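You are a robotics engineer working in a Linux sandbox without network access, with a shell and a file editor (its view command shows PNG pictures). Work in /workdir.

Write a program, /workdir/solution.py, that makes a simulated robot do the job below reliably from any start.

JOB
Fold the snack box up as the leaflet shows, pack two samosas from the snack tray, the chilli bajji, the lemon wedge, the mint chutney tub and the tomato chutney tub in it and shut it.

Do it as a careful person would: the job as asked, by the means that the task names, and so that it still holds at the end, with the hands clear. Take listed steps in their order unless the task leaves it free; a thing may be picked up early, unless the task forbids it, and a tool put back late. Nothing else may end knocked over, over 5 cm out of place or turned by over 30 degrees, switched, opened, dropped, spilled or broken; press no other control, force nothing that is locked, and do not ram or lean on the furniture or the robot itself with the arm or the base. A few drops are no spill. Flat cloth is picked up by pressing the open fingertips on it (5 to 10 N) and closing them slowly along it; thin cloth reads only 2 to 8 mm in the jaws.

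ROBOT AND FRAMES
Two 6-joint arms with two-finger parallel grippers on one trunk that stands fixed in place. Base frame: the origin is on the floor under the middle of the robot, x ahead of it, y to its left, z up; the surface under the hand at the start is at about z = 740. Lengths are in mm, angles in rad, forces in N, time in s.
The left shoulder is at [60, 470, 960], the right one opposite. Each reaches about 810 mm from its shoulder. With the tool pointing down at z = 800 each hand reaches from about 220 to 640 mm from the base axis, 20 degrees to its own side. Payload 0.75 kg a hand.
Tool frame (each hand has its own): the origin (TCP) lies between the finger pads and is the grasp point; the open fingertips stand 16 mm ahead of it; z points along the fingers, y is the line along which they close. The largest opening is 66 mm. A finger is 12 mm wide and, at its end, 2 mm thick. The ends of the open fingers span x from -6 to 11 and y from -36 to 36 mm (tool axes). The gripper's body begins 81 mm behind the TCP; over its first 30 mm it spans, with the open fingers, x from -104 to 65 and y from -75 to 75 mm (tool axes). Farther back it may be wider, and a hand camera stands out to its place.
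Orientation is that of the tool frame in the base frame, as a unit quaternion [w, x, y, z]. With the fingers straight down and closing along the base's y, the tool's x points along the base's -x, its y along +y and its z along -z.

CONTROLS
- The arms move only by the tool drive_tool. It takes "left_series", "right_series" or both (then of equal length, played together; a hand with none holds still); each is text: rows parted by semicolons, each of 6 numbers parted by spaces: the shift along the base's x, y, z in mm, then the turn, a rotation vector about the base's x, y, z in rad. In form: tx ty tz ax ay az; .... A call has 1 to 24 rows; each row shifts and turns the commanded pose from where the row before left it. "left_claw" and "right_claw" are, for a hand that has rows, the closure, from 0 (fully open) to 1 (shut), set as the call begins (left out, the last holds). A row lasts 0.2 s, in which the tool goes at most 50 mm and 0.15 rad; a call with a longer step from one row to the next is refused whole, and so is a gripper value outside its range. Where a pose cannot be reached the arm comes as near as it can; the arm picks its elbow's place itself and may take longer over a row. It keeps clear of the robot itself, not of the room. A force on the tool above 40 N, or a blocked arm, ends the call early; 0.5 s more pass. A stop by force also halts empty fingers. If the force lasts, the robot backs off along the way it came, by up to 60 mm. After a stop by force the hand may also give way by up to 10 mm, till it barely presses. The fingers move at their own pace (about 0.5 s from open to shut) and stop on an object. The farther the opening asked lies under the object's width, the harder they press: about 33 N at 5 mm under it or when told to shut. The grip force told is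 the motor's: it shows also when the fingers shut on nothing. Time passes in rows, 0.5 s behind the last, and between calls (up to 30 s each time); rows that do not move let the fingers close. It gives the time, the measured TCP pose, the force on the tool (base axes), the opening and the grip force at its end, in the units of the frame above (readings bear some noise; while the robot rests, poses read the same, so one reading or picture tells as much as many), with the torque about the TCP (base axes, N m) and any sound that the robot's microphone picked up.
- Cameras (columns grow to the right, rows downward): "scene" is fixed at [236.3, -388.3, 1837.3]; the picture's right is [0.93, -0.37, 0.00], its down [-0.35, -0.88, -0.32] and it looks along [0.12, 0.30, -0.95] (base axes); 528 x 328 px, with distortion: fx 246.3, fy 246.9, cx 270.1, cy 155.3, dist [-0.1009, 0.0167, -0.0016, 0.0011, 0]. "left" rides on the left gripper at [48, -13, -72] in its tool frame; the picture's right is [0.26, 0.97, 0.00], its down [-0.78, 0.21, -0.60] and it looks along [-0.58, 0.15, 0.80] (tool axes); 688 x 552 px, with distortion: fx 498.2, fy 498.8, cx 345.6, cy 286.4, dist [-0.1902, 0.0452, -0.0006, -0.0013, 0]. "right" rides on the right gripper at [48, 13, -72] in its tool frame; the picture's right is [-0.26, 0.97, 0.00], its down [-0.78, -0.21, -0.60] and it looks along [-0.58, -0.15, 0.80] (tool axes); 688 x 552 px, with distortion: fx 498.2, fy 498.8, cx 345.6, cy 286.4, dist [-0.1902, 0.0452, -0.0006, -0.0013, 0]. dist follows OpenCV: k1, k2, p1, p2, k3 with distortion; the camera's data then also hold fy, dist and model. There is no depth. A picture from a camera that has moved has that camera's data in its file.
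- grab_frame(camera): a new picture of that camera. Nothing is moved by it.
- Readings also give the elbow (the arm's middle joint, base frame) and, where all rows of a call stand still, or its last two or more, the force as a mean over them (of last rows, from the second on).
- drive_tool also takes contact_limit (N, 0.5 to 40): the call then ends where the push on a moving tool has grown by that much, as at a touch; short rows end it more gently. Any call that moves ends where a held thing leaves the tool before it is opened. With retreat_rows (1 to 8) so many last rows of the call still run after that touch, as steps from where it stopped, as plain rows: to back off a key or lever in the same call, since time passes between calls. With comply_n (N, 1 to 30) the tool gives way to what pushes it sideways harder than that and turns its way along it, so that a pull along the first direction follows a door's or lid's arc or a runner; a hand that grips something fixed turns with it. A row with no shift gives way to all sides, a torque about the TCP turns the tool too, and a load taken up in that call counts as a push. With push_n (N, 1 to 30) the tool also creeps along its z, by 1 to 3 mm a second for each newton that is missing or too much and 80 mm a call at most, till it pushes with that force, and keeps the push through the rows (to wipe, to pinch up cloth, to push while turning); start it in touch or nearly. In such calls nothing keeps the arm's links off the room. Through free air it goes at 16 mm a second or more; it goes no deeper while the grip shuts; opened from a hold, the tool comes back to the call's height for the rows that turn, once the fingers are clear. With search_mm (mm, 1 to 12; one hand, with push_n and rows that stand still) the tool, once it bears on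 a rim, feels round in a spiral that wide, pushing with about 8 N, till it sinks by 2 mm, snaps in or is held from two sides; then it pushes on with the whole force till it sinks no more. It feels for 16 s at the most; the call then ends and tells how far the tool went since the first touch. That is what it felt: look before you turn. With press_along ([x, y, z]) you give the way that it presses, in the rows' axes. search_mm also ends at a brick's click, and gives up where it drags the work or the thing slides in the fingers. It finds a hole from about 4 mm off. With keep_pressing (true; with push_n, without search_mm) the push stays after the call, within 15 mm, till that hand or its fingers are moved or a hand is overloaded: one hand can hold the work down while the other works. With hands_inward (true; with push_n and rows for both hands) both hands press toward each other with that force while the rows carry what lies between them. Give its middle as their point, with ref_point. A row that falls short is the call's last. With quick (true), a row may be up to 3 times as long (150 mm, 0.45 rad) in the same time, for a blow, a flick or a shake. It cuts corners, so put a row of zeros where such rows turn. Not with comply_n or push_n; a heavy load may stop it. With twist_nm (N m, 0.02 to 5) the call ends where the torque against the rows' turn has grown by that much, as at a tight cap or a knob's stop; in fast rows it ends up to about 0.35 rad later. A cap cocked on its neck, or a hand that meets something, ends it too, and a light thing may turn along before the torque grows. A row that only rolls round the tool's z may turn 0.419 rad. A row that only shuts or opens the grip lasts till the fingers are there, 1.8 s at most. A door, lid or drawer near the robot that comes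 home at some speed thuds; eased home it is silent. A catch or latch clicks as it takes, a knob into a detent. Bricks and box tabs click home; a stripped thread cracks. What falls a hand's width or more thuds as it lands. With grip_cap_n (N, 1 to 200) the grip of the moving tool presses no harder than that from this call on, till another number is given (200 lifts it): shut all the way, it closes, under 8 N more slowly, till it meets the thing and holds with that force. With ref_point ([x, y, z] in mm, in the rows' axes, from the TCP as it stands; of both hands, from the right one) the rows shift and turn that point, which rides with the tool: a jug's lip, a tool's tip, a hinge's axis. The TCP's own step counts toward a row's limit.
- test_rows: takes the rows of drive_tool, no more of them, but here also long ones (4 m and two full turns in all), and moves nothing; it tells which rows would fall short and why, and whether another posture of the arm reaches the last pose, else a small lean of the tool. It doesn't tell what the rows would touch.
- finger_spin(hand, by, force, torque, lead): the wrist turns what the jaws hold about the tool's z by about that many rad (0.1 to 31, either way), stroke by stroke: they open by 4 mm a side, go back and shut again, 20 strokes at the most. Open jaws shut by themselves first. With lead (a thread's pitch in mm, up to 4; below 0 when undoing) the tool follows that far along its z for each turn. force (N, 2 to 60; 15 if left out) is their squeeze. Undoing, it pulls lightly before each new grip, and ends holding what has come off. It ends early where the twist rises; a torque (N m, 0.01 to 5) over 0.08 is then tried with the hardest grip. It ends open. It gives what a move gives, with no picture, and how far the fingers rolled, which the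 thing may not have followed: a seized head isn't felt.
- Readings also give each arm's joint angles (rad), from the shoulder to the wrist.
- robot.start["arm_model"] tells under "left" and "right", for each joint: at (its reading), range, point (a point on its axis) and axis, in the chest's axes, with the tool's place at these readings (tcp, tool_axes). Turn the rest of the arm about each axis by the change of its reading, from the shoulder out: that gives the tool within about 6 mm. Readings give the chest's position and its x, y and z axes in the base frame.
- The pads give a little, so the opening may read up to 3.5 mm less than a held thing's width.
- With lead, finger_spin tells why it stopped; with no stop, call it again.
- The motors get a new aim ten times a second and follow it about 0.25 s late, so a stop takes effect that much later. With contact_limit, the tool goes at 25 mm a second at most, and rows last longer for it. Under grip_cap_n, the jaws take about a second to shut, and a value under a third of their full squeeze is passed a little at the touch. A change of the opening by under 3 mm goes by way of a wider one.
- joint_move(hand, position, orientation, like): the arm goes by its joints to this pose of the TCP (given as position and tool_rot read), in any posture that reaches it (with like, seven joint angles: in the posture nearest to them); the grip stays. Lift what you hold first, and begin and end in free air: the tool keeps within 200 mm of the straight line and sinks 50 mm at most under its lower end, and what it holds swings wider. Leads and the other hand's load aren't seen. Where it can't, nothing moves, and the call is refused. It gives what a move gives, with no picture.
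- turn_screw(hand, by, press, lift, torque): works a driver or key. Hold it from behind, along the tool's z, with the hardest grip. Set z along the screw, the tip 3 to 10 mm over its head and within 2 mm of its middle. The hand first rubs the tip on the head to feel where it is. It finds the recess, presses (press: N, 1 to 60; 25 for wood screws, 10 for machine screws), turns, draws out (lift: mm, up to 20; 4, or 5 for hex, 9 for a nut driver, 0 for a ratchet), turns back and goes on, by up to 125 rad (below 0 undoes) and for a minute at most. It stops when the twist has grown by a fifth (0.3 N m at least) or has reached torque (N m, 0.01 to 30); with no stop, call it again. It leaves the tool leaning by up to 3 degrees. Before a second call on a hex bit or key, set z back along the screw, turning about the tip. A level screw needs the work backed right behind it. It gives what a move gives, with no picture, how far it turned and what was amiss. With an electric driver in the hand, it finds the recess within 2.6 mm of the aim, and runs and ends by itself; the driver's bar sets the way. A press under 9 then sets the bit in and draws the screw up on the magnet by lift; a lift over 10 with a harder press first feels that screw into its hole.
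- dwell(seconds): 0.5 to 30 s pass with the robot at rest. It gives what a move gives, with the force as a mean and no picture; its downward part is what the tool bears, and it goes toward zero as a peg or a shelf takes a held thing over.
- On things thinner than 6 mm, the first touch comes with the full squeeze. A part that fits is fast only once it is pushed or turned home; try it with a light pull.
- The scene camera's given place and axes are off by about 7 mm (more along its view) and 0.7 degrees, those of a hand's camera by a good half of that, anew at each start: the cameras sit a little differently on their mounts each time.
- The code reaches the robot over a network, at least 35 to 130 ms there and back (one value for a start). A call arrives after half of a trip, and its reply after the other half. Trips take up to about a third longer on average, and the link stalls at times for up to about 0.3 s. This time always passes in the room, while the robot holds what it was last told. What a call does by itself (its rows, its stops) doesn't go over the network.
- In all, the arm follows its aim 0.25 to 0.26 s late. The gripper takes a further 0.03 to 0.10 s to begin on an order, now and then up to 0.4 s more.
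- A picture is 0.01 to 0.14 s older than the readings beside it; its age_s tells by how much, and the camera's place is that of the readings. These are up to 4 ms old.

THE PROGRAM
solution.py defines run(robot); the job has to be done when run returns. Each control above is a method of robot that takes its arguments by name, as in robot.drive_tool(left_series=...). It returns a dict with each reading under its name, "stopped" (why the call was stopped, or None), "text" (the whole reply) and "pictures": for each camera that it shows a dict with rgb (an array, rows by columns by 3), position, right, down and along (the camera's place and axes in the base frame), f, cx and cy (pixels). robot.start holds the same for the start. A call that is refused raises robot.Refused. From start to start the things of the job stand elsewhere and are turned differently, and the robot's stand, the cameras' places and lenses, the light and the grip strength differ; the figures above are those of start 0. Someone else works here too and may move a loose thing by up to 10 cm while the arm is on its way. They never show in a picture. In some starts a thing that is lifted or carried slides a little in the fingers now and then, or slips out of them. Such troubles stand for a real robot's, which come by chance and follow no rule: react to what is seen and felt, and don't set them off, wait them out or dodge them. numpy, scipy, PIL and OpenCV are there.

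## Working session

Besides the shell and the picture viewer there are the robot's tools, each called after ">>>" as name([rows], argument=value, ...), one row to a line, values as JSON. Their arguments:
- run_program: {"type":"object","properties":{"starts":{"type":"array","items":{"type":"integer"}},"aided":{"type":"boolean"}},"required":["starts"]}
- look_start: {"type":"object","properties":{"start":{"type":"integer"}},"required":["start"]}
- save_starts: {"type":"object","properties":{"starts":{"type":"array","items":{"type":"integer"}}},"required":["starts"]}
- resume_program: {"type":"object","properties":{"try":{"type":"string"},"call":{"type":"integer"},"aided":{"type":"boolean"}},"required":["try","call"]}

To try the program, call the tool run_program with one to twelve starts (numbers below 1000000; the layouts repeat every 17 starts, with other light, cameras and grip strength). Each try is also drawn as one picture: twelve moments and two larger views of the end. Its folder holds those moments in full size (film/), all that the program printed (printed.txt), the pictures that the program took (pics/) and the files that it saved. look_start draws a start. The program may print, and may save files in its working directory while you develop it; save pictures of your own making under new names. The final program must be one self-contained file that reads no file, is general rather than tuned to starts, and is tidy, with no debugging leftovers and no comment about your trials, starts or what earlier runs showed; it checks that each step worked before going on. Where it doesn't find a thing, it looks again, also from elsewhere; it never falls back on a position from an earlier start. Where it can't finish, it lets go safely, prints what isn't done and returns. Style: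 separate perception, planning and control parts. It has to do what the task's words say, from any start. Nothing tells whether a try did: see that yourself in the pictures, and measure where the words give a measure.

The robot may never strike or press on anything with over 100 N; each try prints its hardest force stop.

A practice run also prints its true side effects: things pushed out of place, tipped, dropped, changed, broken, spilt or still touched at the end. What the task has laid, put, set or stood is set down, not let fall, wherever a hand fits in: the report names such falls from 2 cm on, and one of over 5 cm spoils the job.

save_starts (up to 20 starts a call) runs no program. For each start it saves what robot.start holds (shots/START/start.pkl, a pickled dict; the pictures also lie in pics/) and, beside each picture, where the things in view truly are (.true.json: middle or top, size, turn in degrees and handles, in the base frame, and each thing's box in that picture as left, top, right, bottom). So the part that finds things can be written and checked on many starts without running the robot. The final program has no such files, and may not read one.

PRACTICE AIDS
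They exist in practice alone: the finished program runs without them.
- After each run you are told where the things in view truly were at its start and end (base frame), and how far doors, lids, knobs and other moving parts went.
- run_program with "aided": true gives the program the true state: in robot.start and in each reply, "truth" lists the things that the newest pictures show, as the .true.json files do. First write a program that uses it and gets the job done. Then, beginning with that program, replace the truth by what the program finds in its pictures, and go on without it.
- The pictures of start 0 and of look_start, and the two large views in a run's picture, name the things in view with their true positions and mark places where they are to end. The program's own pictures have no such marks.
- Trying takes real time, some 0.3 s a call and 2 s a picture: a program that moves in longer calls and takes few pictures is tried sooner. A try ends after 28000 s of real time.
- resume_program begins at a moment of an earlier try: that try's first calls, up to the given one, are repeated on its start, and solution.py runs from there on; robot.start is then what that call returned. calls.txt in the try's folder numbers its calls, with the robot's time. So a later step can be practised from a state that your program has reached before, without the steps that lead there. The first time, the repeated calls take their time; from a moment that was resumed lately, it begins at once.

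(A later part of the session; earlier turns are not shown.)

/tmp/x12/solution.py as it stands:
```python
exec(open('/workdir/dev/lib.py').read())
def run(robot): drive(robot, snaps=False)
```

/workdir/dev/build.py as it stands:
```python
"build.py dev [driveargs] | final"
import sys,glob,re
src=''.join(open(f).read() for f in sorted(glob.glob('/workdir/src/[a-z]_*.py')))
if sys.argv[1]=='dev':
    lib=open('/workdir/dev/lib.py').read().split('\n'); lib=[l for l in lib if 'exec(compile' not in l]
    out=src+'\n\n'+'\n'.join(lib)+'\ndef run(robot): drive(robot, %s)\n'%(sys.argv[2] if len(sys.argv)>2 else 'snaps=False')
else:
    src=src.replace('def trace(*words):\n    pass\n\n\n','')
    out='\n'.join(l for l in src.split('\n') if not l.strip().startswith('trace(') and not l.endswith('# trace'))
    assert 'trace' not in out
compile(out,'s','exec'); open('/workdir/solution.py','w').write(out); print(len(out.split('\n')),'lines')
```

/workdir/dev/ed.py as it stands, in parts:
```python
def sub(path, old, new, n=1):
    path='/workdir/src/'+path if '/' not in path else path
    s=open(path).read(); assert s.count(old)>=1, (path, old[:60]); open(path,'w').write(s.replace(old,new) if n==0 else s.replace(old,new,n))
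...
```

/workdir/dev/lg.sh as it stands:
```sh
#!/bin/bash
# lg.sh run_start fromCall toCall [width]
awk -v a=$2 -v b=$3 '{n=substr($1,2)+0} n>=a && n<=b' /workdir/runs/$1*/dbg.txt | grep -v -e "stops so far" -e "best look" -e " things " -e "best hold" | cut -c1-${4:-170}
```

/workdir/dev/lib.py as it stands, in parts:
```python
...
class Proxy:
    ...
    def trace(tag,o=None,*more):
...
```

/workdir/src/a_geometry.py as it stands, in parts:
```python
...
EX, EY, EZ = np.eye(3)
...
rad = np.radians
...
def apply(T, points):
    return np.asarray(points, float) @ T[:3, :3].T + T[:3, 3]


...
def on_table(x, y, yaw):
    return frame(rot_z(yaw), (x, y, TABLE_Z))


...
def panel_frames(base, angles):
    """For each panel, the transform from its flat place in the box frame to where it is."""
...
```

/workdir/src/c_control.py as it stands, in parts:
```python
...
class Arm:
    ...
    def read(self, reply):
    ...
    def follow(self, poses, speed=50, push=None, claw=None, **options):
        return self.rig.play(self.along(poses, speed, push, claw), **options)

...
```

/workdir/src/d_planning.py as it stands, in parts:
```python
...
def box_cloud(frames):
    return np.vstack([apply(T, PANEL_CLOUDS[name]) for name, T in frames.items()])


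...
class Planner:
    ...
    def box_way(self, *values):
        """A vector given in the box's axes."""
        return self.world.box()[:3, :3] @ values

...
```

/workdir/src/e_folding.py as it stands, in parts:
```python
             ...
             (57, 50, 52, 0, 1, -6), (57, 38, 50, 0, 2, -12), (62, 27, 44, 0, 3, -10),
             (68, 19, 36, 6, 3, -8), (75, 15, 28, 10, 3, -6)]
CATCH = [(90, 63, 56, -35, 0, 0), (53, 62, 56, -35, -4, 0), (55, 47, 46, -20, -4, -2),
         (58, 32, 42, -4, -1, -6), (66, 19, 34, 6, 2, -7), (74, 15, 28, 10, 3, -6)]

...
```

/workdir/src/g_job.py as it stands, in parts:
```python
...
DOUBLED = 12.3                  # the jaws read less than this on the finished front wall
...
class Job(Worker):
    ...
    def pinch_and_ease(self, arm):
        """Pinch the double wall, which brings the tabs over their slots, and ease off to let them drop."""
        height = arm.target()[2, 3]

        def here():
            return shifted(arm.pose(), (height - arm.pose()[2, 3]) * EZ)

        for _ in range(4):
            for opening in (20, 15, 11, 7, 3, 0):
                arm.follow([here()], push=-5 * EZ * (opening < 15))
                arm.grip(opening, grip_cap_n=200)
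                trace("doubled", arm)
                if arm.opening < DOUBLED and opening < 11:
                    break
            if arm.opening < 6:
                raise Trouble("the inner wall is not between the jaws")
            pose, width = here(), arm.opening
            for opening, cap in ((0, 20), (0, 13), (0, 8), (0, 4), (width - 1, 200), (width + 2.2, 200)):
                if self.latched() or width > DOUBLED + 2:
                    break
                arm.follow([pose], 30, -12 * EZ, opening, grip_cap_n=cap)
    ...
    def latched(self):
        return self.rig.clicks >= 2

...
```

```bash
cd /workdir; grep -l "doubled" runs/*/dbg.txt | head -40 | tr '\n' ' '; echo; grep -A1 "doubled" runs/0[3-5]*/dbg.txt | grep -B1 "snap |" | cut -c1-170 | head -50; echo; bash dev/lg.sh 068_start30 150 230 150
```

```text
runs/045_start8/dbg.txt runs/052_start0/dbg.txt runs/052_start2/dbg.txt runs/052_start7/dbg.txt runs/053_start2/dbg.txt runs/054_start2/dbg.txt runs/055_start2/dbg.txt runs/057_start2/dbg.txt runs/060_start0/dbg.txt runs/060_start1/dbg.txt runs/060_start10/dbg.txt runs/060_start11/dbg.txt runs/060_start12/dbg.txt runs/060_start13/dbg.txt runs/060_start2/dbg.txt runs/060_start4/dbg.txt runs/060_start5/dbg.txt runs/060_start6/dbg.txt runs/060_start7/dbg.txt runs/066_start18/dbg.txt runs/066_start21/dbg.txt runs/066_start24/dbg.txt runs/066_start25/dbg.txt runs/066_start26/dbg.txt runs/066_start27/dbg.txt runs/066_start28/dbg.txt runs/066_start31/dbg.txt runs/066_start32/dbg.txt runs/066_start33/dbg.txt runs/067_start23/dbg.txt runs/067_start29/dbg.txt runs/067_start30/dbg.txt runs/067_start34/dbg.txt runs/067_start35/dbg.txt runs/067_start36/dbg.txt runs/067_start38/dbg.txt runs/067_start39/dbg.txt runs/067_start41/dbg.txt runs/067_start44/dbg.txt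 runs/067_start45/dbg.txt 
runs/053_start2/dbg.txt:[192] doubled l [91. -1. 22.] lag [ 2.9  0.6 -6.7] ex [ 0. -0. -5.] w 11.0 sq 30
runs/053_start2/dbg.txt-[193] snap | inner=111 top=69 Rfear=90 Lfear=90
runs/053_start2/dbg.txt:[194] doubled l [91. -1. 22.] lag [ 2.9  0.6 -6.7] ex [ 1. -0. -5.] w 10.9 sq 30
runs/053_start2/dbg.txt-[195] snap | 

[172] ==== STEP 6 turn the inner wall down wall 0 cpu 1
[172] best reach the front wall room 35 cost 0.00
[174] hold r [-60.   1.   4.] lag [-0.4 -1.4 -0.2] ex [ -0.   0. -19.] w 0.2 sq 21
[176] look l 77/88 at 396 -1 89 err 2.3 2.4 0.1 f=55 top=57 inner=13 side+=83 fear+=91 bear+=-4 side-=80 fear-=93 | inner=17 top=56 Rbear=-4 Rside=85 
[181] turn l [162.  -0.  77.] lag [-0.1  0.3 -1.6] ex [-0. -0. -1.] w 53.8 sq 0
[182] snap | Rfear=89
[183] turn l [115.  -1.  74.] lag [-1.   1.1 -0.7] ex [-1.  1. -1.] w 53.9 sq 0
[184] snap | top=61 f=61 Lfear=88
[185] turn l [91. -1. 61.] lag [-4.   0.9 -0.5] ex [-1.  0. -3.] w 53.7 sq 0
[186] snap | inner=19 top=72 f=78 Lfear=95
[187] turn l [86. -1. 50.] lag [-2.7  1.1  0. ] ex [-0. -0. -6.] w 51.5 sq 0
[188] snap | top=80 inner=25 f=81 Rfear=92 Lfear=99 Rside=88
[189] turn l [87. -1. 41.] lag [-4.5  1.2 -2.9] ex [ -0.  -1. -15.] w 50.2 sq 0
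[190] snap | top=78 inner=42 Rfear=90 Lfear=95 Rside=90
[191] turn l [84. -1. 38.] lag [ -0.5   1.3 -10.9] ex [  0.  -2. -20.] w 44.6 sq 1
[192] snap | top=71 inner=54 f=83
[193] turn l [81. -1. 36.] lag [  4.6   1.2 -14.8] ex [  3.  -1. -19.] w 35.5 sq 0
[194] snap | top=62 inner=71 f=85 Rside=88
[195] turn l [89.  0. 20.] lag [-0.5 -0.4 -2.3] ex [ 3.  0. -7.] w 28.3 sq 1
[196] snap | inner=83 f=89 top=83 Lfear=90
[198] doubled l [85.  1. 23.] lag [ 4.6 -0.1 -5.2] ex [ 1.  0. -3.] w 20.3 sq 10
[199]    ! stopped in row 1 (left hand): the held thing left the tool; the commanded pose is now the measured one
[200]    ! stopped (left hand): the held thing left the tool; the commanded pose is now the measured one
[202]    ! stopped (left hand): the held thing left the tool; the commanded pose is now the measured one
[207] doubled l [89. -1. 19.] lag [-4.5  1.4 -1.6] ex [-3. -1. -3.] w 19.4 sq 22
[209] doubled l [92. -1. 20.] lag [-2.4  0.2 -2.1] ex [-2. -2. -8.] w 14.1 sq 22
[211] doubled l [94. -1. 19.] lag [-2.1 -0.  -1.9] ex [-2. -2. -8.] w 10.6 sq 24
[213] eased l [94. -1. 19.] lag [ 0.2  0.1 -1.7] ex [  0.   0. -13.] w 10.9 sq 16
[215] eased l [94. -1. 19.] lag [ 0.2  0.1 -1.5] ex [  1.   0. -12.] w 11.0 sq 14
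[217] eased l [93. -1. 18.] lag [ 0.2  0.2 -0.9] ex [  1.   1. -11.] w 11.2 sq 9
[218]    ! heard: click, click
[219] eased l [94. -1. 15.] lag [-0.2 -0.5  2.8] ex [ 2.  2. -7.] w 11.7 sq 5
[224] look l 79/89 at 396 -1 89 err -1.8 4.2 1.1 f=85 top=90 inner=90 side+=89 side-=86 fear-=90 | top=79 Lside=89 inner=100
[228] ==== END wall 182 cpu 3
```

```bash
cd /workdir; cat dev/ed.py; sed -i 's/trace("doubled", arm)/trace("doubled", arm, "snap")/' src/g_job.py; python dev/build.py dev "resume=('069_start46',6), last=6, snaps=True, halt=True"
```

```text
def sub(path, old, new, n=1):
    path='/workdir/src/'+path if '/' not in path else path
    s=open(path).read(); assert s.count(old)>=1, (path, old[:60]); open(path,'w').write(s.replace(old,new) if n==0 else s.replace(old,new,n))
def between(path, a, b, new):
    "replace from a (inclusive) up to b (exclusive)"
    path='/workdir/src/'+path if '/' not in path else path
    s=open(path).read(); i=s.index(a); j=s.index(b,i+len(a)); open(path,'w').write(s[:i]+new+s[j:])
A,B,C,D,F,P,G=(n+'.py' for n in ('a_geometry','b_perception','c_control','d_planning','e_folding','f_packing','g_job'))
3053 lines
```

>>> resume_program(try="069_start46", call=162, aided=true)

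```text
start 46: the program ran to its end; ended at 549 s after 122 calls; force stops 0; side effects: none; picture: runs/070_start46/film.png
truly, at the start (base frame, mm): snack box middle [392.0, -49.0, 741.0], turned 179.0 degrees; samosa middle [465.0, 308.0, 762.0], turned -105.0 degrees; snack box inside top [391.0, -51.0, 743.0], turned 179.0 degrees; samosa middle [520.0, 270.0, 762.0], turned -45.0 degrees; chilli bajji middle [621.0, 283.0, 756.0], turned -15.0 degrees; lemon wedge middle [611.0, 227.0, 755.0], turned -5.0 degrees; mint chutney tub middle [535.0, -433.0, 755.0], turned -118.0 degrees; tomato chutney tub middle [483.0, -553.0, 755.0], turned -14.0 degrees; snack box right side middle [271.0, -47.0, 741.0], turned to 0.0 degrees (shut 90.0, open 0.0); snack box right back ear middle [269.0, -167.0, 741.0], turned to 0.0 degrees (shut 90.0, open 0.0); snack box back wall middle [390.0, -170.0, 741.0], turned to -0.0 degrees (shut 90.0, open 0.0); snack box right lid wing middle [277.0, -287.0, 741.0], turned to 0.0 degrees (shut 90.0, open 0.0); snack box right front ear middle [273.0, 75.0, 741.0], turned to -0.0 degrees (shut 90.0, open 0.0); snack box lid middle [388.0, -285.0, 741.0], turned to 0.0 degrees (shut 90.0, open 0.0); snack box front wall middle [393.0, 72.0, 741.0], turned to -0.0 degrees (shut 90.0, open 0.0); snack box wall top middle [394.0, 99.0, 741.0], turned to -0.0 degrees (shut 90.0, open 0.0)
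truly, at the end (base frame, mm): snack box middle [386.0, -23.0, 741.0], turned 180.0 degrees; samosa middle [465.0, 308.0, 762.0], turned -105.0 degrees; snack box inside top [386.0, -25.0, 743.0], turned 180.0 degrees; samosa middle [520.0, 270.0, 762.0], turned -45.0 degrees; chilli bajji middle [621.0, 283.0, 756.0], turned -15.0 degrees; lemon wedge middle [611.0, 227.0, 755.0], turned -5.0 degrees; mint chutney tub middle [535.0, -433.0, 755.0], turned -118.0 degrees; tomato chutney tub middle [483.0, -553.0, 755.0], turned -14.0 degrees; snack box lid flap middle [385.0, -370.0, 742.0], turned to 0.1 degrees (shut 90.0, open 0.0); snack box right lid wing middle [275.0, -262.0, 742.0], turned to 0.1 degrees (shut 90.0, open 0.0); snack box lid middle [385.0, -259.0, 741.0], turned to 0.0 degrees (shut 90.0, open 0.0); snack box left lid wing middle [496.0, -263.0, 742.0], turned to 1.1 degrees (shut 90.0, open 0.0); snack box right back ear middle [286.0, -143.0, 765.0], turned to -5.2 degrees (shut 90.0, open 0.0); snack tray middle [551.0, 272.0, 746.0], turned -105.0 degrees; snack box back wall middle [386.0, -144.0, 741.0], turned to -0.0 degrees (shut 90.0, open 0.0); snack box left back ear middle [483.0, -144.0, 765.0], turned to -0.8 degrees (shut 90.0, open 0.0)
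truly, parts that move: snack box right side turns from 90 (shut) to 0 (open) degrees: 0 at the start, 0 to 142.4 on the way, 88.8 at the end; snack box right back ear turns from 90 (shut) to 0 (open) degrees: 0 at the start, -17.5 to 0.2 on the way, -5.2 at the end; snack box back wall turns from 90 (shut) to 0 (open) degrees: -0 at the start, -0.3 to 8.9 on the way, -0 at the end; snack box right lid wing turns from 90 (shut) to 0 (open) degrees: 0 at the start, 0 to 0.1 on the way, 0.1 at the end; snack box right front ear turns from 90 (shut) to 0 (open) degrees: -0 at the start, -5.7 to 149.5 on the way, 89.6 at the end; snack box lid turns from 90 (shut) to 0 (open) degrees: 0 at the start, -0.1 to 0 on the way, 0 at the end; snack box front wall turns from 90 (shut) to 0 (open) degrees: -0 at the start, -0 to 90.6 on the way, 89.5 at the end; snack box wall top turns from 90 (shut) to 0 (open) degrees: -0 at the start, -0 to 98.1 on the way, 79.3 at the end
```

```bash
cd /workdir; bash dev/lg.sh 070_start46 160 300 150
```

```text
[162] ==== STEP 6 turn the inner wall down wall 0 cpu 1
[162] best reach the front wall room 32 cost 0.00
[165] hold r [-61.   0.   5.] lag [ 0.7 -0.4 -1.1] ex [  1.  -0. -21.] w 0.1 sq 17
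[167] look l 86/89 at 388 -17 91 err 1.6 0.1 -0.4 f=53 top=59 inner=14 side+=82 fear+=91 bear+=-5 side-=81 fear-=91 | inner=15 Rbear=-5 top=56 Rside=8
[172] turn l [161.   0.  76.] lag [ 1.5 -0.4 -1.2] ex [ 0. -0. -1.] w 54.0 sq 0
[173] snap | Rfear=88
[174] turn l [113.   1.  73.] lag [ 1.1 -0.8  0. ] ex [-2. -1. -2.] w 53.6 sq 0
[175] snap | top=62 f=65 Lfear=87
[176] turn l [89.  1. 59.] lag [-2.3 -0.7  1.4] ex [ 0.  0. -1.] w 53.5 sq 0
[177] snap | top=72 inner=18 f=82 Rfear=90 Lfear=96
[178] turn l [85.  0. 49.] lag [-2.4 -0.5  0.9] ex [-1. -1. -6.] w 52.6 sq 0
[179] snap | top=80 inner=23 f=84 Rfear=92 Lfear=98
[180] turn l [88.  1. 34.] lag [-6.3 -0.6  4.2] ex [ 1.  0. -9.] w 49.9 sq 1
[181] snap | top=81 inner=50 Rfear=89 Lfear=90
[182] turn l [90.  1. 21.] lag [-6.4 -1.   5.8] ex [ 1. -0. -7.] w 44.5 sq 1
[183] snap | f=88 top=97 inner=52
[184] turn l [89.  1. 17.] lag [-2.9 -1.2  3.9] ex [ 4.  1. -4.] w 36.1 sq 1
[185] snap | inner=60
[186] turn l [87.  1. 18.] lag [ 2.2 -1.4 -0.5] ex [ 4. -0. -6.] w 29.0 sq 2
[187] snap | inner=62
[189] doubled l [84.  1. 23.] lag [ 2.6 -0.  -5.4] ex [-2. -2. -6.] w 23.1 sq 12
[190] snap | f=90 Rfear=90
[192] doubled l [84.  1. 23.] lag [ 0.1  0.4 -5.4] ex [-2. -2. -6.] w 23.0 sq 20
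[193] snap | 
[195] doubled l [84.  1. 23.] lag [ 0.2 -0.  -5.3] ex [ -2.  -2. -11.] w 22.8 sq 20
[196] snap | top=95
[198] doubled l [84.  1. 23.] lag [-0.1  0.1 -5.3] ex [ -3.  -2. -11.] w 22.8 sq 21
[199] snap | 
[201] doubled l [84.  1. 23.] lag [ 0.1  0.1 -5.3] ex [ -2.  -2. -10.] w 22.8 sq 21
[202] snap | 
[204] doubled l [84.  1. 23.] lag [ 0.   0.1 -5.3] ex [ -3.  -2. -11.] w 22.8 sq 21
[205] snap | inner=63
[208] doubled l [83.  2. 18.] lag [-0.5  0.1 -0.7] ex [-1. -1. -2.] w 25.0 sq 20
[209] snap | inner=67 top=92 Rfear=92 Lfear=92
[211] doubled l [83.  2. 18.] lag [-0.8  0.2 -0.9] ex [-1. -1. -1.] w 23.3 sq 18
[212] snap | inner=74 top=87
[214] doubled l [84.  2. 18.] lag [-1.   0.1 -1. ] ex [-0. -0. -5.] w 21.7 sq 19
[215] snap | inner=81 top=82
[217] doubled l [85.  2. 19.] lag [-0.5 -0.  -1.1] ex [-0. -0. -6.] w 20.7 sq 19
[218] snap | inner=87 top=78
[220] doubled l [85.  2. 19.] lag [-0.6  0.  -1.1] ex [-1. -1. -6.] w 18.9 sq 16
[221] snap | inner=92 top=75
[223] doubled l [86.  2. 19.] lag [-0.2  0.  -1.2] ex [-0. -0. -6.] w 18.5 sq 16
[224] snap | inner=94
[227] doubled l [84.  2. 21.] lag [ 0.6  0.8 -3.8] ex [-2. -2. -4.] w 21.1 sq 6
[228] snap | inner=80 top=82
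[230] doubled l [85.  2. 22.] lag [-0.6  0.2 -4.3] ex [-2. -2. -4.] w 19.0 sq 17
[231] snap | inner=88 top=78
[233] doubled l [85.  2. 22.] lag [-0.3  0.2 -4.3] ex [-1. -1. -8.] w 18.7 sq 17
[234] snap | inner=89
[236] doubled l [85.  2. 22.] lag [-0.1  0.  -4.3] ex [-1. -1. -9.] w 18.6 sq 16
[237] snap | inner=90 top=76
[239] doubled l [86.  2. 21.] lag [-0.5 -0.1 -4.1] ex [-1. -1. -8.] w 17.7 sq 15
[240] snap | inner=93
[242] doubled l [86.  2. 21.] lag [ 0.  -0.  -4.1] ex [-1. -1. -9.] w 17.6 sq 15
[243] snap | top=75
[246]    ! stopped in row 1 (left hand): the held thing left the tool; the commanded pose is now the measured one
[249]    ! stopped in row 1 (left hand): the held thing left the tool; the commanded pose is now the measured one
[252] doubled l [84. -3. 20.] lag [-0.6  3.2 -2.8] ex [-0.  1. -2.] w 21.1 sq 5
[253] snap | inner=81 top=82
[255] doubled l [85. -3. 20.] lag [-0.8  0.3 -2.7] ex [-2. -1. -3.] w 18.4 sq 19
[256] snap | inner=89 top=77
[258] doubled l [86. -4. 20.] lag [-1.1  0.3 -2.7] ex [-0. -0. -7.] w 16.2 sq 19
[259] snap | inner=97 top=72
[261] doubled l [87. -4. 20.] lag [-0.7 -0.  -2.6] ex [-1. -1. -7.] w 15.0 sq 17
[262] snap | inner=102 top=70
[264] doubled l [87. -4. 20.] lag [-0.4  0.  -2.6] ex [-1. -1. -7.] w 14.1 sq 15
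[265] snap | inner=104
[267] doubled l [89. -4. 20.] lag [-1.8  0.2 -2.6] ex [-1. -1. -7.] w 10.0 sq 21
[268] snap | inner=110 Rfear=90 Lfear=90
[270] eased l [89. -4. 20.] lag [-0.1  0.2 -2.6] ex [ -1.  -1. -14.] w 10.0 sq 21
[272] eased l [89. -4. 19.] lag [-0.   0.2 -2.2] ex [ -0.  -0. -13.] w 10.1 sq 13
[274]    ! heard: click, click
[274] eased l [89. -4. 18.] lag [-0.1  0.1 -1. ] ex [  0.  -0. -12.] w 10.4 sq 9
[279] look l 74/95 at 387 -17 91 err 3.4 2.2 0.6 f=90 top=90 inner=90 side+=90 side-=84 | Rside=89 top=79 Lside=89 inner=100
[284] ==== END wall 280 cpu 4
```

```bash
cd /workdir; cp -r src /tmp/src_bak_0145; python - <<'E'
exec(open('dev/ed.py').read())
sub(F,"(68, 19, 36, 6, 3, -8), (75, 15, 28, 10, 3, -6)]","(68, 19, 36, 6, 3, -8), (71, 9, 33, 10, 3, -6)]")
sub(F,"(66, 19, 34, 6, 2, -7), (74, 15, 28, 10, 3, -6)]","(66, 19, 34, 6, 2, -7), (71, 9, 33, 10, 3, -6)]")
sub(G,"""            for opening in (20, 15, 11, 7, 3, 0):
                arm.follow([here()], push=-5 * EZ * (opening < 15))""","""            for opening in (25, 20, 15, 11, 7, 3, 0):
                arm.follow([here()], push=self.plan.box_way(5 * (arm.opening > 17), 0, -3))""")
E
python dev/build.py dev "resume=('069_start46',6), last=6, snaps=True, halt=True"
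```

```text
3053 lines
```

>>> resume_program(try="069_start46", call=162, aided=true)

```text
start 46: the program ran to its end; ended at 489 s after 50 calls; force stops 0; side effects: none; picture: runs/071_start46/film.png
truly, at the start (base frame, mm): snack box middle [392.0, -49.0, 741.0], turned 179.0 degrees; samosa middle [465.0, 308.0, 762.0], turned -105.0 degrees; snack box inside top [391.0, -51.0, 743.0], turned 179.0 degrees; samosa middle [520.0, 270.0, 762.0], turned -45.0 degrees; chilli bajji middle [621.0, 283.0, 756.0], turned -15.0 degrees; lemon wedge middle [611.0, 227.0, 755.0], turned -5.0 degrees; mint chutney tub middle [535.0, -433.0, 755.0], turned -118.0 degrees; tomato chutney tub middle [483.0, -553.0, 755.0], turned -14.0 degrees; snack box right side middle [271.0, -47.0, 741.0], turned to 0.0 degrees (shut 90.0, open 0.0); snack box right back ear middle [269.0, -167.0, 741.0], turned to 0.0 degrees (shut 90.0, open 0.0); snack box back wall middle [390.0, -170.0, 741.0], turned to -0.0 degrees (shut 90.0, open 0.0); snack box right lid wing middle [277.0, -287.0, 741.0], turned to 0.0 degrees (shut 90.0, open 0.0); snack box right front ear middle [273.0, 75.0, 741.0], turned to -0.0 degrees (shut 90.0, open 0.0); snack box lid middle [388.0, -285.0, 741.0], turned to 0.0 degrees (shut 90.0, open 0.0); snack box front wall middle [393.0, 72.0, 741.0], turned to -0.0 degrees (shut 90.0, open 0.0); snack box wall top middle [394.0, 99.0, 741.0], turned to -0.0 degrees (shut 90.0, open 0.0)
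truly, at the end (base frame, mm): snack box middle [385.0, -22.0, 741.0], turned -180.0 degrees; samosa middle [465.0, 308.0, 762.0], turned -105.0 degrees; snack box inside top [385.0, -24.0, 743.0], turned -180.0 degrees; samosa middle [520.0, 270.0, 762.0], turned -45.0 degrees; chilli bajji middle [621.0, 283.0, 756.0], turned -15.0 degrees; lemon wedge middle [611.0, 227.0, 755.0], turned -5.0 degrees; mint chutney tub middle [535.0, -433.0, 755.0], turned -118.0 degrees; tomato chutney tub middle [483.0, -553.0, 755.0], turned -14.0 degrees; snack box lid flap middle [387.0, -370.0, 742.0], turned to 0.1 degrees (shut 90.0, open 0.0); snack box right lid wing middle [275.0, -262.0, 742.0], turned to 0.1 degrees (shut 90.0, open 0.0); snack box lid middle [386.0, -259.0, 742.0], turned to -0.0 degrees (shut 90.0, open 0.0); snack box left lid wing middle [497.0, -261.0, 742.0], turned to 1.1 degrees (shut 90.0, open 0.0); snack box right back ear middle [286.0, -143.0, 765.0], turned to -5.2 degrees (shut 90.0, open 0.0); snack tray middle [551.0, 272.0, 746.0], turned -105.0 degrees; snack box back wall middle [385.0, -143.0, 742.0], turned to 0.0 degrees (shut 90.0, open 0.0); snack box left back ear middle [483.0, -142.0, 765.0], turned to -0.9 degrees (shut 90.0, open 0.0)
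truly, parts that move: snack box right side turns from 90 (shut) to 0 (open) degrees: 0 at the start, 0 to 90 on the way, 89 at the end; snack box right back ear turns from 90 (shut) to 0 (open) degrees: 0 at the start, -5.3 to 0 on the way, -5.2 at the end; snack box back wall turns from 90 (shut) to 0 (open) degrees: -0 at the start, -0 to 0.8 on the way, 0 at the end; snack box right lid wing turns from 90 (shut) to 0 (open) degrees: 0 at the start, 0 to 0.1 on the way, 0.1 at the end; snack box right front ear turns from 90 (shut) to 0 (open) degrees: -0 at the start, -0 to -0 on the way, -0 at the end; snack box lid turns from 90 (shut) to 0 (open) degrees: 0 at the start, -0.3 to 0 on the way, -0 at the end; snack box front wall turns from 90 (shut) to 0 (open) degrees: -0 at the start, -0 to 90.6 on the way, 89.5 at the end; snack box wall top turns from 90 (shut) to 0 (open) degrees: -0 at the start, -0 to 97.3 on the way, 80.1 at the end
```

```bash
cd /workdir; bash dev/lg.sh 071_start46 182 300 130
```

```text
[182] turn l [90.  1. 22.] lag [-6.1 -0.8  4.9] ex [ 3.  0. -6.] w 44.4 sq 2
[183] snap | top=97 f=88 inner=51 Lside=90
[184] turn l [89.  1. 17.] lag [-3. -1.  4.] ex [ 3.  1. -4.] w 36.9 sq 1
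[185] snap | inner=60
[186] turn l [86.  1. 12.] lag [ 1.1 -0.6 -0.6] ex [ 4.  1. -5.] w 33.8 sq 1
[187] snap | inner=62
[189] doubled l [85.  1. 13.] lag [ 1.6 -0.5 -1.1] ex [ 5.  0. -4.] w 27.1 sq 8
[190] snap | inner=65 top=95
[192] doubled l [84.  1. 15.] lag [ 0.   0.3 -3.4] ex [ 3. -2. -7.] w 23.0 sq 12
[193] snap | inner=80 f=91 top=83 tilt 1
[195] doubled l [86.  0. 14.] lag [-1.5  0.4 -2.2] ex [ 2. -2. -7.] w 20.9 sq 21
[196] snap | inner=89 top=77
[198] doubled l [87.  0. 14.] lag [-1.4 -0.  -2.4] ex [ 2. -2. -7.] w 19.1 sq 16
[199] snap | inner=97 top=73
[201]    ! heard: click, click
[201] doubled l [91. -1. 14.] lag [-3.9  1.  -1.6] ex [ 1. -2. -7.] w 12.0 sq 19
[202] snap | inner=101 top=80
[207] look l 75/95 at 387 -18 91 err 2.2 0.2 0.6 f=92 top=90 inner=90 side+=87 side-=86 | inner=99
[212] ==== END wall 139 cpu 3
```

```bash
cd /workdir; python - <<'E'
exec(open('dev/ed.py').read())
sub(G,"""                if arm.opening < DOUBLED and opening < 11:""","""                if self.latched() or (arm.opening < DOUBLED and opening < 11):""")
sub(G,'trace("doubled", arm, "snap")','trace("doubled", arm)')
E
bash dev/lg.sh 069_start20 28 200 140 | grep -v "best " | head -70; cat runs/069_start20/dbg.txt | grep tray; ls runs/069_start20/pics | head -50
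```

```text
[42] tray [341.4 352.5] 111.0 [620. -50.]
[43] ==== STEP 2 fold the near side up wall 132 cpu 6
[49] gripped r [  29. -229.    7.] lag [ 0.5 -0.4  1. ] ex [ 0. -1.  5.] w 45.3 sq 7
[51] carried r [ 255. -253.   54.] lag [ 1.7 -0.3 -0.5] ex [ 1. -1. -0.] w 45.3 sq 7
[53] down r [ 256. -252.    8.] lag [ 0.4 -1.  -0.5] ex [ 0. -1. -2.] w 45.3 sq 6
[59] bring [ 350.2 -193.7] -61.37058132667413
[61] hold l [-210.   49.    6.] lag [ 1.   0.7 -1.9] ex [ 2.  0. -9.] w 0.0 sq 18
[63] hold r [ 44. -41.   5.] lag [ 1.  -1.  -0.8] ex [ 0. -1. -7.] w 0.0 sq 18
[64] dragged l [-245.  -20.    6.] lag [-2.  -3.1 -2.5] ex [-0. -3. -8.] w 0.0 sq 18
[66] dragged r [  10. -111.    5.] lag [-1.8 -3.3 -0.8] ex [-2. -4. -4.] w 0.0 sq 18
[75] look l 125/130 at 366 -196 -61 err 1.0 -1.8 0.6  | 
[75] look r 148/151 at 366 -196 -61 err 1.0 -1.8 0.6  | 
[75] bring [ 392.6 -135.3] -10.48887696366317
[77] hold l [-122.   84.    6.] lag [ 0.8 -0.4 -2.1] ex [ 1. -0. -7.] w 0.0 sq 17
[80] hold r [ 31. -55.   4.] lag [ 0.2 -0.1 -0. ] ex [ 0. -1. -8.] w 0.0 sq 19
[81] dragged l [-181.   27.    6.] lag [ -1.2 -13.   -2.5] ex [-2. -4. -6.] w 0.0 sq 17
[83] dragged r [27. 43.  4.] lag [-5.  -0.9 -0.4] ex [-2.  2. -6.] w 0.0 sq 19
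[92] look l 16/144 at 393 -135 -10 err -16.0 17.1 33.9  | 
[92] look r 5/118 at 393 -135 -10 err -16.0 17.1 33.9  | 
[92] TROUBLE the box does not look as expected
[99] look l 116/120 at 392 -160 -44 err 0.7 -0.7 0.4  | 
[99] look r 156/157 at 392 -160 -44 err 0.7 -0.7 0.4  | 
[99] bring [ 370.5 -178.3] -43.95879626335041
[101] hold l [-159.   89.    6.] lag [-0.7  0.8 -2. ] ex [-1.  0. -7.] w 0.0 sq 17
[103] hold r [ 41. -46.   5.] lag [-0.1  1.2 -1.1] ex [-0.  1. -7.] w 0.0 sq 17
[104] dragged l [-159.   70.    7.] lag [-3.9 -8.4 -2.7] ex [-1. -4. -8.] w 0.0 sq 18
[106] dragged r [ 40. -72.   5.] lag [-1.2 -0.6 -0.7] ex [-1. -1. -5.] w 0.0 sq 17
[115] look l 116/119 at 382 -174 -46 err 0.5 -2.7 1.1  | 
[115] look r 146/148 at 382 -174 -46 err 0.5 -2.7 1.1  | 
[115] bring [ 394.  -121.3] -0.8545447470833974
[117] hold l [-108.   89.    6.] lag [ 0.6  1.5 -2.4] ex [ 1.  0. -8.] w 0.0 sq 17
[119] hold r [  7. -74.   4.] lag [1.7 2.  0.2] ex [ 0.  1. -6.] w 0.0 sq 18
[120] dragged l [-169.   32.    7.] lag [-0.1 -0.1 -2.8] ex [  2.  -3. -10.] w 0.0 sq 17
[122] dragged r [31.  3.  4.] lag [-3.9 -2.5 -0.4] ex [-1.  2. -5.] w 0.0 sq 19
[131] look l 4/166 at 394 -121 -1 err -33.6 13.8 40.5  | 
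[131] look r 2/91 at 394 -121 -1 err -33.6 13.8 40.5  | 
[131] TROUBLE the box does not look as expected
[138] look l 124/128 at 409 -155 -41 err 0.3 -1.7 0.8  | 
[138] look r 158/160 at 409 -155 -41 err 0.3 -1.7 0.8  | 
[138] bring [ 373.8 -174.6] -40.53504002855858
[140] hold l [-157.   90.    6.] lag [-0.5  0.  -2.4] ex [ 1. -0. -8.] w 0.2 sq 18
[142] hold r [ 30. -55.   5.] lag [ 0.7  0.9 -0.9] ex [ 0.  2. -8.] w 0.1 sq 19
[143] dragged l [-170.   54.    7.] lag [-1.9 -1.7 -2.8] ex [-1. -3. -8.] w 0.2 sq 18
[145] dragged r [ 18. -91.   5.] lag [-1.8 -1.  -0.9] ex [-1. -2. -8.] w 0.1 sq 19
[154] look l 121/126 at 407 -170 -41 err -1.5 -4.5 0.2  | 
[154] look r 147/148 at 407 -170 -41 err -1.5 -4.5 0.2  | 
[154] bring [ 373.3 -175.3] -41.148821521659364
[156] hold l [-159.   89.    6.] lag [ 0.3  1.3 -2.3] ex [ 2. -0. -9.] w 0.1 sq 18
[158] hold r [ 32. -54.   5.] lag [ 0.7  0.6 -1. ] ex [ 0.  0. -7.] w 0.2 sq 18
[159] dragged l [-176.   71.    7.] lag [-4.1 -6.5 -2.9] ex [-1. -4. -9.] w 0.1 sq 18
[161] dragged r [ 12. -80.   5.] lag [-1.5  1.3 -1. ] ex [ -2.   1. -10.] w 0.2 sq 18
[170] look l 125/130 at 402 -175 -42 err -3.3 -6.2 0.5  | 
[170] look r 145/147 at 402 -175 -42 err -3.3 -6.2 0.5  | 
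[170] bring [ 372.6 -176. ] -41.83484538080443
[172] hold l [-158.   89.    7.] lag [-0.6  1.  -2.6] ex [ 0.  0. -8.] w 0.2 sq 17
[174] hold r [ 35. -50.   5.] lag [ 0.1 -0.5 -1.5] ex [-0.  0. -8.] w 0.0 sq 19
[175] dragged l [-176.   76.    7.] lag [-4.3 -7.  -3. ] ex [-3. -3. -7.] w 0.2 sq 18
[177] dragged r [ 18. -72.   6.] lag [-4.1  1.  -1.7] ex [ -3.   0. -11.] w 0.0 sq 18
[186] look l 126/131 at 399 -178 -42 err -4.6 -7.9 1.1  | 
[186] look r 147/149 at 399 -178 -42 err -4.6 -7.9 1.1  | 
[186] bring [ 372.1 -176.5] -42.28602654478062
[188] hold l [-159.   89.    7.] lag [ 0.4  1.2 -2.7] ex [ 1. -0. -9.] w 0.0 sq 18
[190] hold r [ 36. -50.   6.] lag [ 0.9  0.5 -1.9] ex [  1.   5. -12.] w 0.0 sq 18
[191] dragged l [-176.   78.    7.] lag [-3.5 -5.1 -3.2] ex [-2. -3. -9.] w 0.0 sq 18
[193] dragged r [ 20. -64.   5.] lag [-4.8 -1.7 -1.5] ex [ -3.   1. -10.] w 0.0 sq 17
[42] tray [341.4 352.5] 111.0 [620. -50.]
000_left.json
000_left.png
000_right.json
000_right.png
000_scene.json
000_scene.png
002_scene.json
002_scene.png
004_left.json
004_left.png
005_right.json
005_right.png
008_left.json
008_left.png
009_right.json
009_right.png
011_left.json
011_left.png
012_right.json
012_right.png
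015_left.json
015_left.png
016_right.json
016_right.png
019_left.json
019_left.png
020_right.json
020_right.png
024_left.json
024_left.png
028_right.json
028_right.png
031_left.json
031_left.png
035_right.json
035_right.png
039_left.json
039_left.png
042_right.json
042_right.png
045_right.json
045_right.png
049_left.json
049_left.png
051_left.json
051_left.png
055_right.json
055_right.png
071_right.json
071_right.png
```

>>> look_start(start=20)

```text
t: 0.0
left_position: [334.7, 112.9, 996.9]
left_tool_rot: [-0.008, 0.002, 1.0, 0.01]
left_contact_force: [0.1, -0.7, 0.2]
left_ft_torque: [-0.01, -0.06, 0.01]
left_gripper_width: 65.9
left_grip_force: 0.0
left_joint angles: [0.915, 0.342, 0.0, 1.316, 0.002, 1.508, 0.911]
left_elbow: [156.9, 346.7, 1221.0]
right_position: [381.1, -168.4, 987.2]
right_tool_rot: [-0.009, -0.003, 1.0, -0.008]
right_contact_force: [-0.3, 0.8, 0.4]
right_ft_torque: [0.02, -0.03, -0.03]
right_gripper_width: 65.9
right_grip_force: 0.1
right_joint angles: [0.754, 0.309, 0.0, 1.398, 0.0, 1.457, 0.747]
right_elbow: [169.4, -369.8, 1227.0]
chest position: [0.1, -0.1, 960.0]
chest axes: [[1.0, 0.0, 0.0], [0.0, 1.0, 0.0], [0.0, 0.0, 1.0]]
pictures: runs/072_start20/pics/000_scene.png, runs/072_start20/pics/000_right.png, runs/072_start20/pics/000_left.png
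```

```bash
cd /workdir; python - <<'E'
import cv2,glob
fs=sorted(glob.glob('runs/069_start20/pics/*_scene.png')); print(fs)
ims=[cv2.resize(cv2.imread(f)[40:300,40:480],None,fx=2.0,fy=2.0,interpolation=cv2.INTER_CUBIC) for f in (fs[1],fs[3])]
import numpy as np
cv2.imwrite('v/a.png',np.vstack(ims))
E
```

```text
['runs/069_start20/pics/000_scene.png', 'runs/069_start20/pics/002_scene.png', 'runs/069_start20/pics/117_scene.png', 'runs/069_start20/pics/163_scene.png', 'runs/069_start20/pics/277_scene.png']
```

View /workdir/v/a.png

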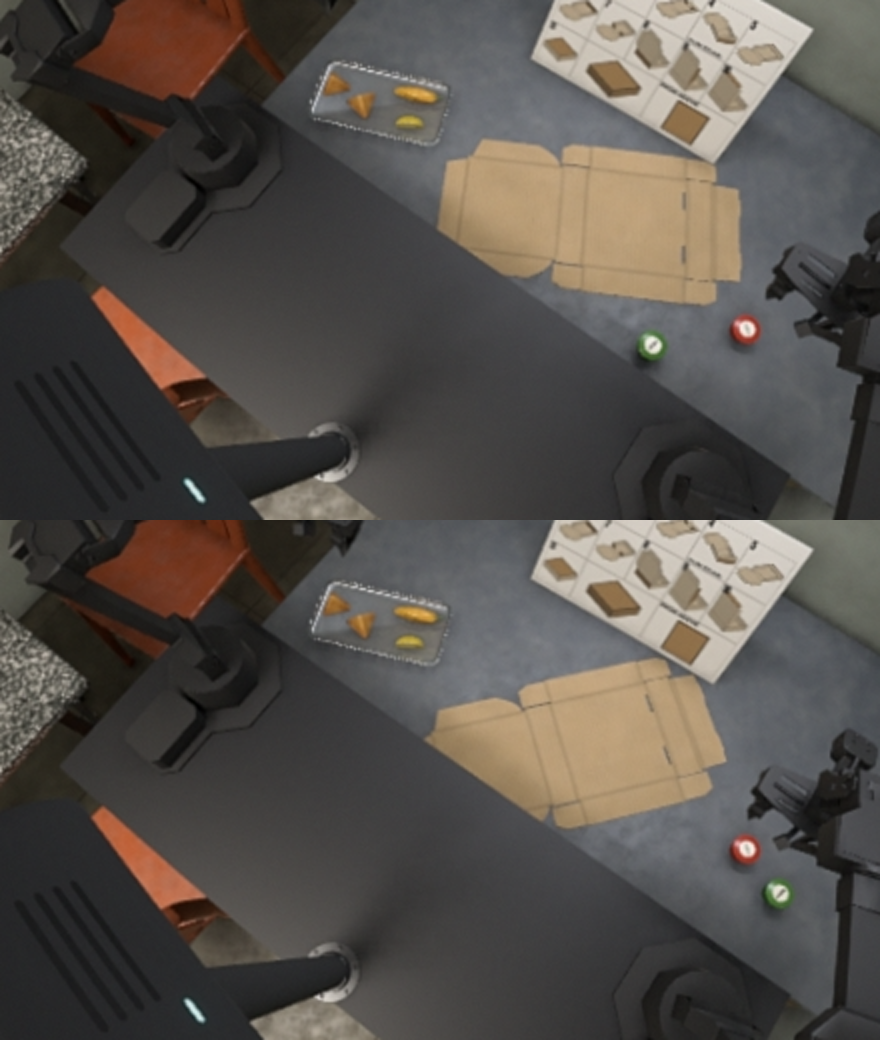

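```bash
cd /workdir; ls runs/069_start20/film; python - <<'E'
import cv2,glob,numpy as np
fs=sorted(glob.glob('runs/069_start20/film/*.png'))
ims=[cv2.imread(f) for f in (fs[0],fs[5])]; print([i.shape for i in ims])
cv2.imwrite('v/a.png',np.vstack([(255*(i/255.)**0.7).astype(np.uint8) for i in ims]))
E
```

```text
00_0s.png
01_32s.png
02_58s.png
03_97s.png
04_147s.png
05_179s.png
06_256s.png
07_314s.png
08_445s.png
09_588s.png
10_652s.png
11_754s.png
[(400, 640, 3), (400, 640, 3)]
```

View /workdir/v/a.png

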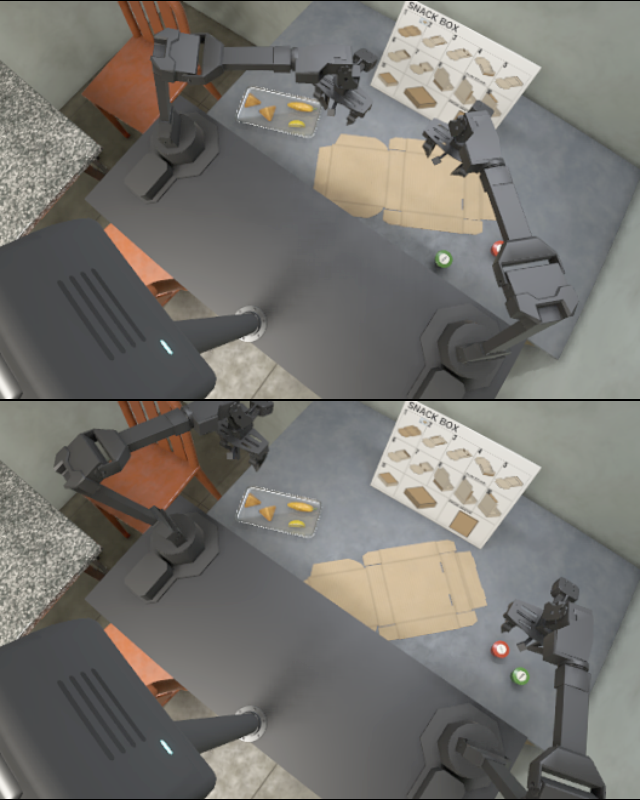

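```bash
cd /workdir; cat > /tmp/stuck.py <<'E'
exec(open('/workdir/dev/lib.py').read())
import re
pts=box_cloud(panel_frames(np.eye(4),{}))
for run in ('069_start3','069_start20','069_start37'):
    print(run); tgt=None
    for l in open('/workdir/runs/%s/dbg.txt'%run):
        m=re.match(r'\[(\d+)\] bring \[\s*([-\d.]+)\s+([-\d.]+)\s*\] ([-\d.]+)',l)
        if m: tgt=[float(v) for v in m.groups()[1:]]
        m=re.match(r'\[(\d+)\] look r (\d+)/(\d+) at ([-\d]+) ([-\d]+) ([-\d]+)',l)
        if m and tgt and int(m[2])>0.7*int(m[3]):
            x,y,a=map(float,m.groups()[3:]); P=apply(on_table(x,y,rad(a)),pts); i=P[:,0].argmin(); j=np.hypot(P[:,0],P[:,1]).argmin(); k=P[:,0].argmax()
            print(m[1],'target %.0f %.0f %.0f'%tuple(tgt),'got',x,y,a,' minx',P[i,:2].round(0),' nearest origin',P[j,:2].round(0),'r %.0f'%np.hypot(*P[j,:2]),' maxx',P[k,:2].round(0)); tgt=None
E
python /tmp/stuck.py; grep -h -B0 -A12 "bring" runs/069_start{17,19,42,43,47,48,49,62}/dbg.txt runs/067*/dbg.txt | awk '/bring/{b=$0} /dragged/{d=1} /look r/{if(d) print b, "->", $5,$6,$7,$8; d=0}' | head -20
```

```text
069_start3
75 target 341 -193 -61 got 355.0 -194.0 -60.0  minx [88.  5.]  nearest origin [88.  5.] r 88  maxx [ 546. -258.]
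99 target 383 -135 -10 got 398.0 -142.0 -42.0  minx [75. 47.]  nearest origin [75. 47.] r 89  maxx [ 604. -205.]
115 target 363 -161 -42 got 386.0 -157.0 -44.0  minx [70. 44.]  nearest origin [73. 38.] r 82  maxx [ 590. -227.]
131 target 360 -164 -44 got 383.0 -161.0 -45.0  minx [70. 45.]  nearest origin [ 76. -33.] r 83  maxx [ 586. -235.]
154 target 384 -105 0 got 428.0 -127.0 -34.0  minx [82. 16.]  nearest origin [82. 16.] r 83  maxx [ 641. -161.]
170 target 370 -152 -34 got 426.0 -149.0 -35.0  minx [82. -0.]  nearest origin [82. -0.] r 82  maxx [ 638. -186.]
186 target 369 -153 -35 got 426.0 -155.0 -35.0  minx [82. -6.]  nearest origin [82. -6.] r 82  maxx [ 638. -192.]
202 target 369 -153 -35 got 427.0 -158.0 -34.0  minx [ 81. -15.]  nearest origin [ 81. -15.] r 82  maxx [ 640. -192.]
218 target 370 -152 -34 got 429.0 -155.0 -33.0  minx [ 80. -18.]  nearest origin [ 80. -18.] r 82  maxx [ 642. -185.]
234 target 371 -150 -33 got 429.0 -155.0 -32.0  minx [ 78. -25.]  nearest origin [ 78. -25.] r 82  maxx [ 643. -181.]
257 target 371 -149 -32 got 430.0 -155.0 -31.0  minx [ 77. -31.]  nearest origin [ 77. -31.] r 83  maxx [ 644. -178.]
273 target 372 -149 -31 got 431.0 -150.0 -29.0  minx [ 74. -38.]  nearest origin [ 74. -38.] r 83  maxx [ 646. -165.]
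289 target 373 -146 -29 got 430.0 -147.0 -28.0  minx [ 71. -41.]  nearest origin [ 71. -41.] r 82  maxx [ 645. -158.]
305 target 374 -144 -28 got 429.0 -147.0 -27.0  minx [ 68. -48.]  nearest origin [ 74. -35.] r 82  maxx [ 644. -155.]
321 target 375 -143 -27 got 428.0 -147.0 -26.0  minx [ 65. -54.]  nearest origin [ 74. -35.] r 82  maxx [ 644. -151.]
069_start20
75 target 350 -194 -61 got 366.0 -196.0 -61.0  minx [102.   7.]  nearest origin [102.   7.] r 103  maxx [ 556. -264.]
99 target 393 -135 -10 got 392.0 -160.0 -44.0  minx [76. 41.]  nearest origin [76. 41.] r 86  maxx [ 596. -230.]
115 target 370 -178 -44 got 382.0 -174.0 -46.0  minx [73. 38.]  nearest origin [73. 38.] r 82  maxx [ 583. -251.]
138 target 394 -121 -1 got 409.0 -155.0 -41.0  minx [83. 29.]  nearest origin [83. 29.] r 88  maxx [ 616. -214.]
154 target 374 -175 -41 got 407.0 -170.0 -41.0  minx [81. 14.]  nearest origin [81. 14.] r 82  maxx [ 614. -229.]
170 target 373 -175 -41 got 402.0 -175.0 -42.0  minx [79. 14.]  nearest origin [79. 14.] r 80  maxx [ 608. -238.]
186 target 373 -176 -42 got 399.0 -178.0 -42.0  minx [76. 11.]  nearest origin [76. 11.] r 77  maxx [ 605. -241.]
202 target 372 -176 -42 got 397.0 -179.0 -42.0  minx [74. 10.]  nearest origin [74. 10.] r 75  maxx [ 603. -242.]
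218 target 372 -177 -42 got 398.0 -181.0 -42.0  minx [75.  8.]  nearest origin [75.  8.] r 75  maxx [ 604. -244.]
241 target 422 -70 90 got 399.0 -181.0 -42.0  minx [76.  8.]  nearest origin [76.  8.] r 76  maxx [ 605. -244.]
257 target 372 -176 -42 got 399.0 -182.0 -42.0  minx [76.  7.]  nearest origin [76.  7.] r 76  maxx [ 605. -245.]
273 target 373 -176 -42 got 400.0 -184.0 -41.0  minx [74. -0.]  nearest origin [74. -0.] r 74  maxx [ 607. -243.]
289 target 373 -190 -41 got 399.0 -190.0 -41.0  minx [73. -6.]  nearest origin [73. -6.] r 73  maxx [ 606. -249.]
305 target 373 -190 -41 got 398.0 -193.0 -41.0  minx [72. -9.]  nearest origin [72. -9.] r 72  maxx [ 605. -252.]
069_start37
79 target 351 -194 -61 got 365.0 -195.0 -60.0  minx [98.  4.]  nearest origin [98.  4.] r 98  maxx [ 556. -259.]
102 target 393 -134 -10 got 420.0 -154.0 -38.0  minx [84. 12.]  nearest origin [84. 12.] r 85  maxx [ 630. -203.]
118 target 376 -157 -38 got 424.0 -160.0 -37.0  minx [86.  1.]  nearest origin [86.  1.] r 86  maxx [ 635. -205.]
134 target 377 -171 -37 got 424.0 -168.0 -37.0  minx [86. -7.]  nearest origin [86. -7.] r 86  maxx [ 635. -213.]
150 target 377 -170 -37 got 424.0 -172.0 -36.0  minx [ 83. -17.]  nearest origin [ 83. -17.] r 85  maxx [ 636. -213.]
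166 target 378 -170 -36 got 425.0 -174.0 -35.0  minx [ 81. -25.]  nearest origin [ 81. -25.] r 85  maxx [ 637. -211.]
182 target 379 -168 -35 got 425.0 -174.0 -35.0  minx [ 81. -25.]  nearest origin [ 81. -25.] r 85  maxx [ 637. -211.]
189 target 430 -20 84 got 425.0 -175.0 -35.0  minx [ 81. -26.]  nearest origin [ 81. -26.] r 85  maxx [ 637. -212.]
205 target 379 -168 -35 got 425.0 -175.0 -34.0  minx [ 79. -32.]  nearest origin [ 79. -32.] r 85  maxx [ 638. -209.]
221 target 380 -167 -34 got 425.0 -174.0 -33.0  minx [ 76. -37.]  nearest origin [ 76. -37.] r 85  maxx [ 638. -204.]
254 target 380 -181 -33 got 420.0 -176.0 -33.0  minx [ 71. -39.]  nearest origin [ 71. -39.] r 81  maxx [ 633. -206.]
270 target 381 -180 -33 got 416.0 -177.0 -32.0  minx [ 65. -47.]  nearest origin [ 69. -41.] r 80  maxx [ 630. -203.]
286 target 381 -179 -32 got 414.0 -175.0 -30.0  minx [ 59. -57.]  nearest origin [ 69. -39.] r 79  maxx [ 629. -194.]
293 target 422 -20 90 got 415.0 -176.0 -30.0  minx [ 60. -58.]  nearest origin [ 70. -40.] r 81  maxx [ 630. -195.]
309 target 382 -178 -30 got 412.0 -178.0 -30.0  minx [ 57. -60.]  nearest origin [ 67. -42.] r 79  maxx [ 627. -197.]
325 target 382 -177 -30 got 410.0 -178.0 -30.0  minx [ 55. -60.]  nearest origin [ 68. -36.] r 77  maxx [ 625. -197.]
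341 target 383 -177 -30 got 408.0 -179.0 -30.0  minx [ 53. -61.]  nearest origin [ 66. -37.] r 76  maxx [ 623. -198.]
357 target 383 -177 -30 got 405.0 -181.0 -30.0  minx [ 50. -63.]  nearest origin [ 63. -39.] r 74  maxx [ 620. -200.]
373 target 393 -120 10 got 417.0 -149.0 -17.0  minx [  44. -114.]  nearest origin [ 72. -22.] r 75  maxx [ 630. -119.]
[40] bring [430.  20.] 90.0 -> at 439 19 79
[56] bring [430.  20.] 90.0 -> at 434 20 85
[23] bring [430.  20.] 90.0 -> at 432 15 88
[23] bring [430.  20.] 90.0 -> at 430 22 90
[23] bring [430. -20.] 90.0 -> at 428 -18 86
[24] bring [430.  20.] 90.0 -> at 433 13 87
[33] bring [430.  10.] 90.0 -> at 437 5 88
[23] bring [430.  20.] 90.0 -> at 434 20 89
[23] bring [430.  20.] 90.0 -> at 439 16 89
[43] bring [430.  20.] 90.0 -> at 417 24 91
[49] bring [430.   0.] 90.0 -> at 427 -8 90
[24] bring [430.  20.] 90.0 -> at 428 13 86
[40] bring [430.  20.] 90.0 -> at 440 20 79
[56] bring [430.  20.] 90.0 -> at 434 21 85
[23] bring [430.  50.] 90.0 -> at 438 54 90
[25] bring [430.  20.] 90.0 -> at 434 18 88
[23] bring [430.  20.] 90.0 -> at 431 18 89
[83] bring [422.  20.] 90.0 -> at 427 26 89
[24] bring [430. -40.] 90.0 -> at 396 -52 100
[40] bring [430. -40.] 84.0 -> at 414 -42 91
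```

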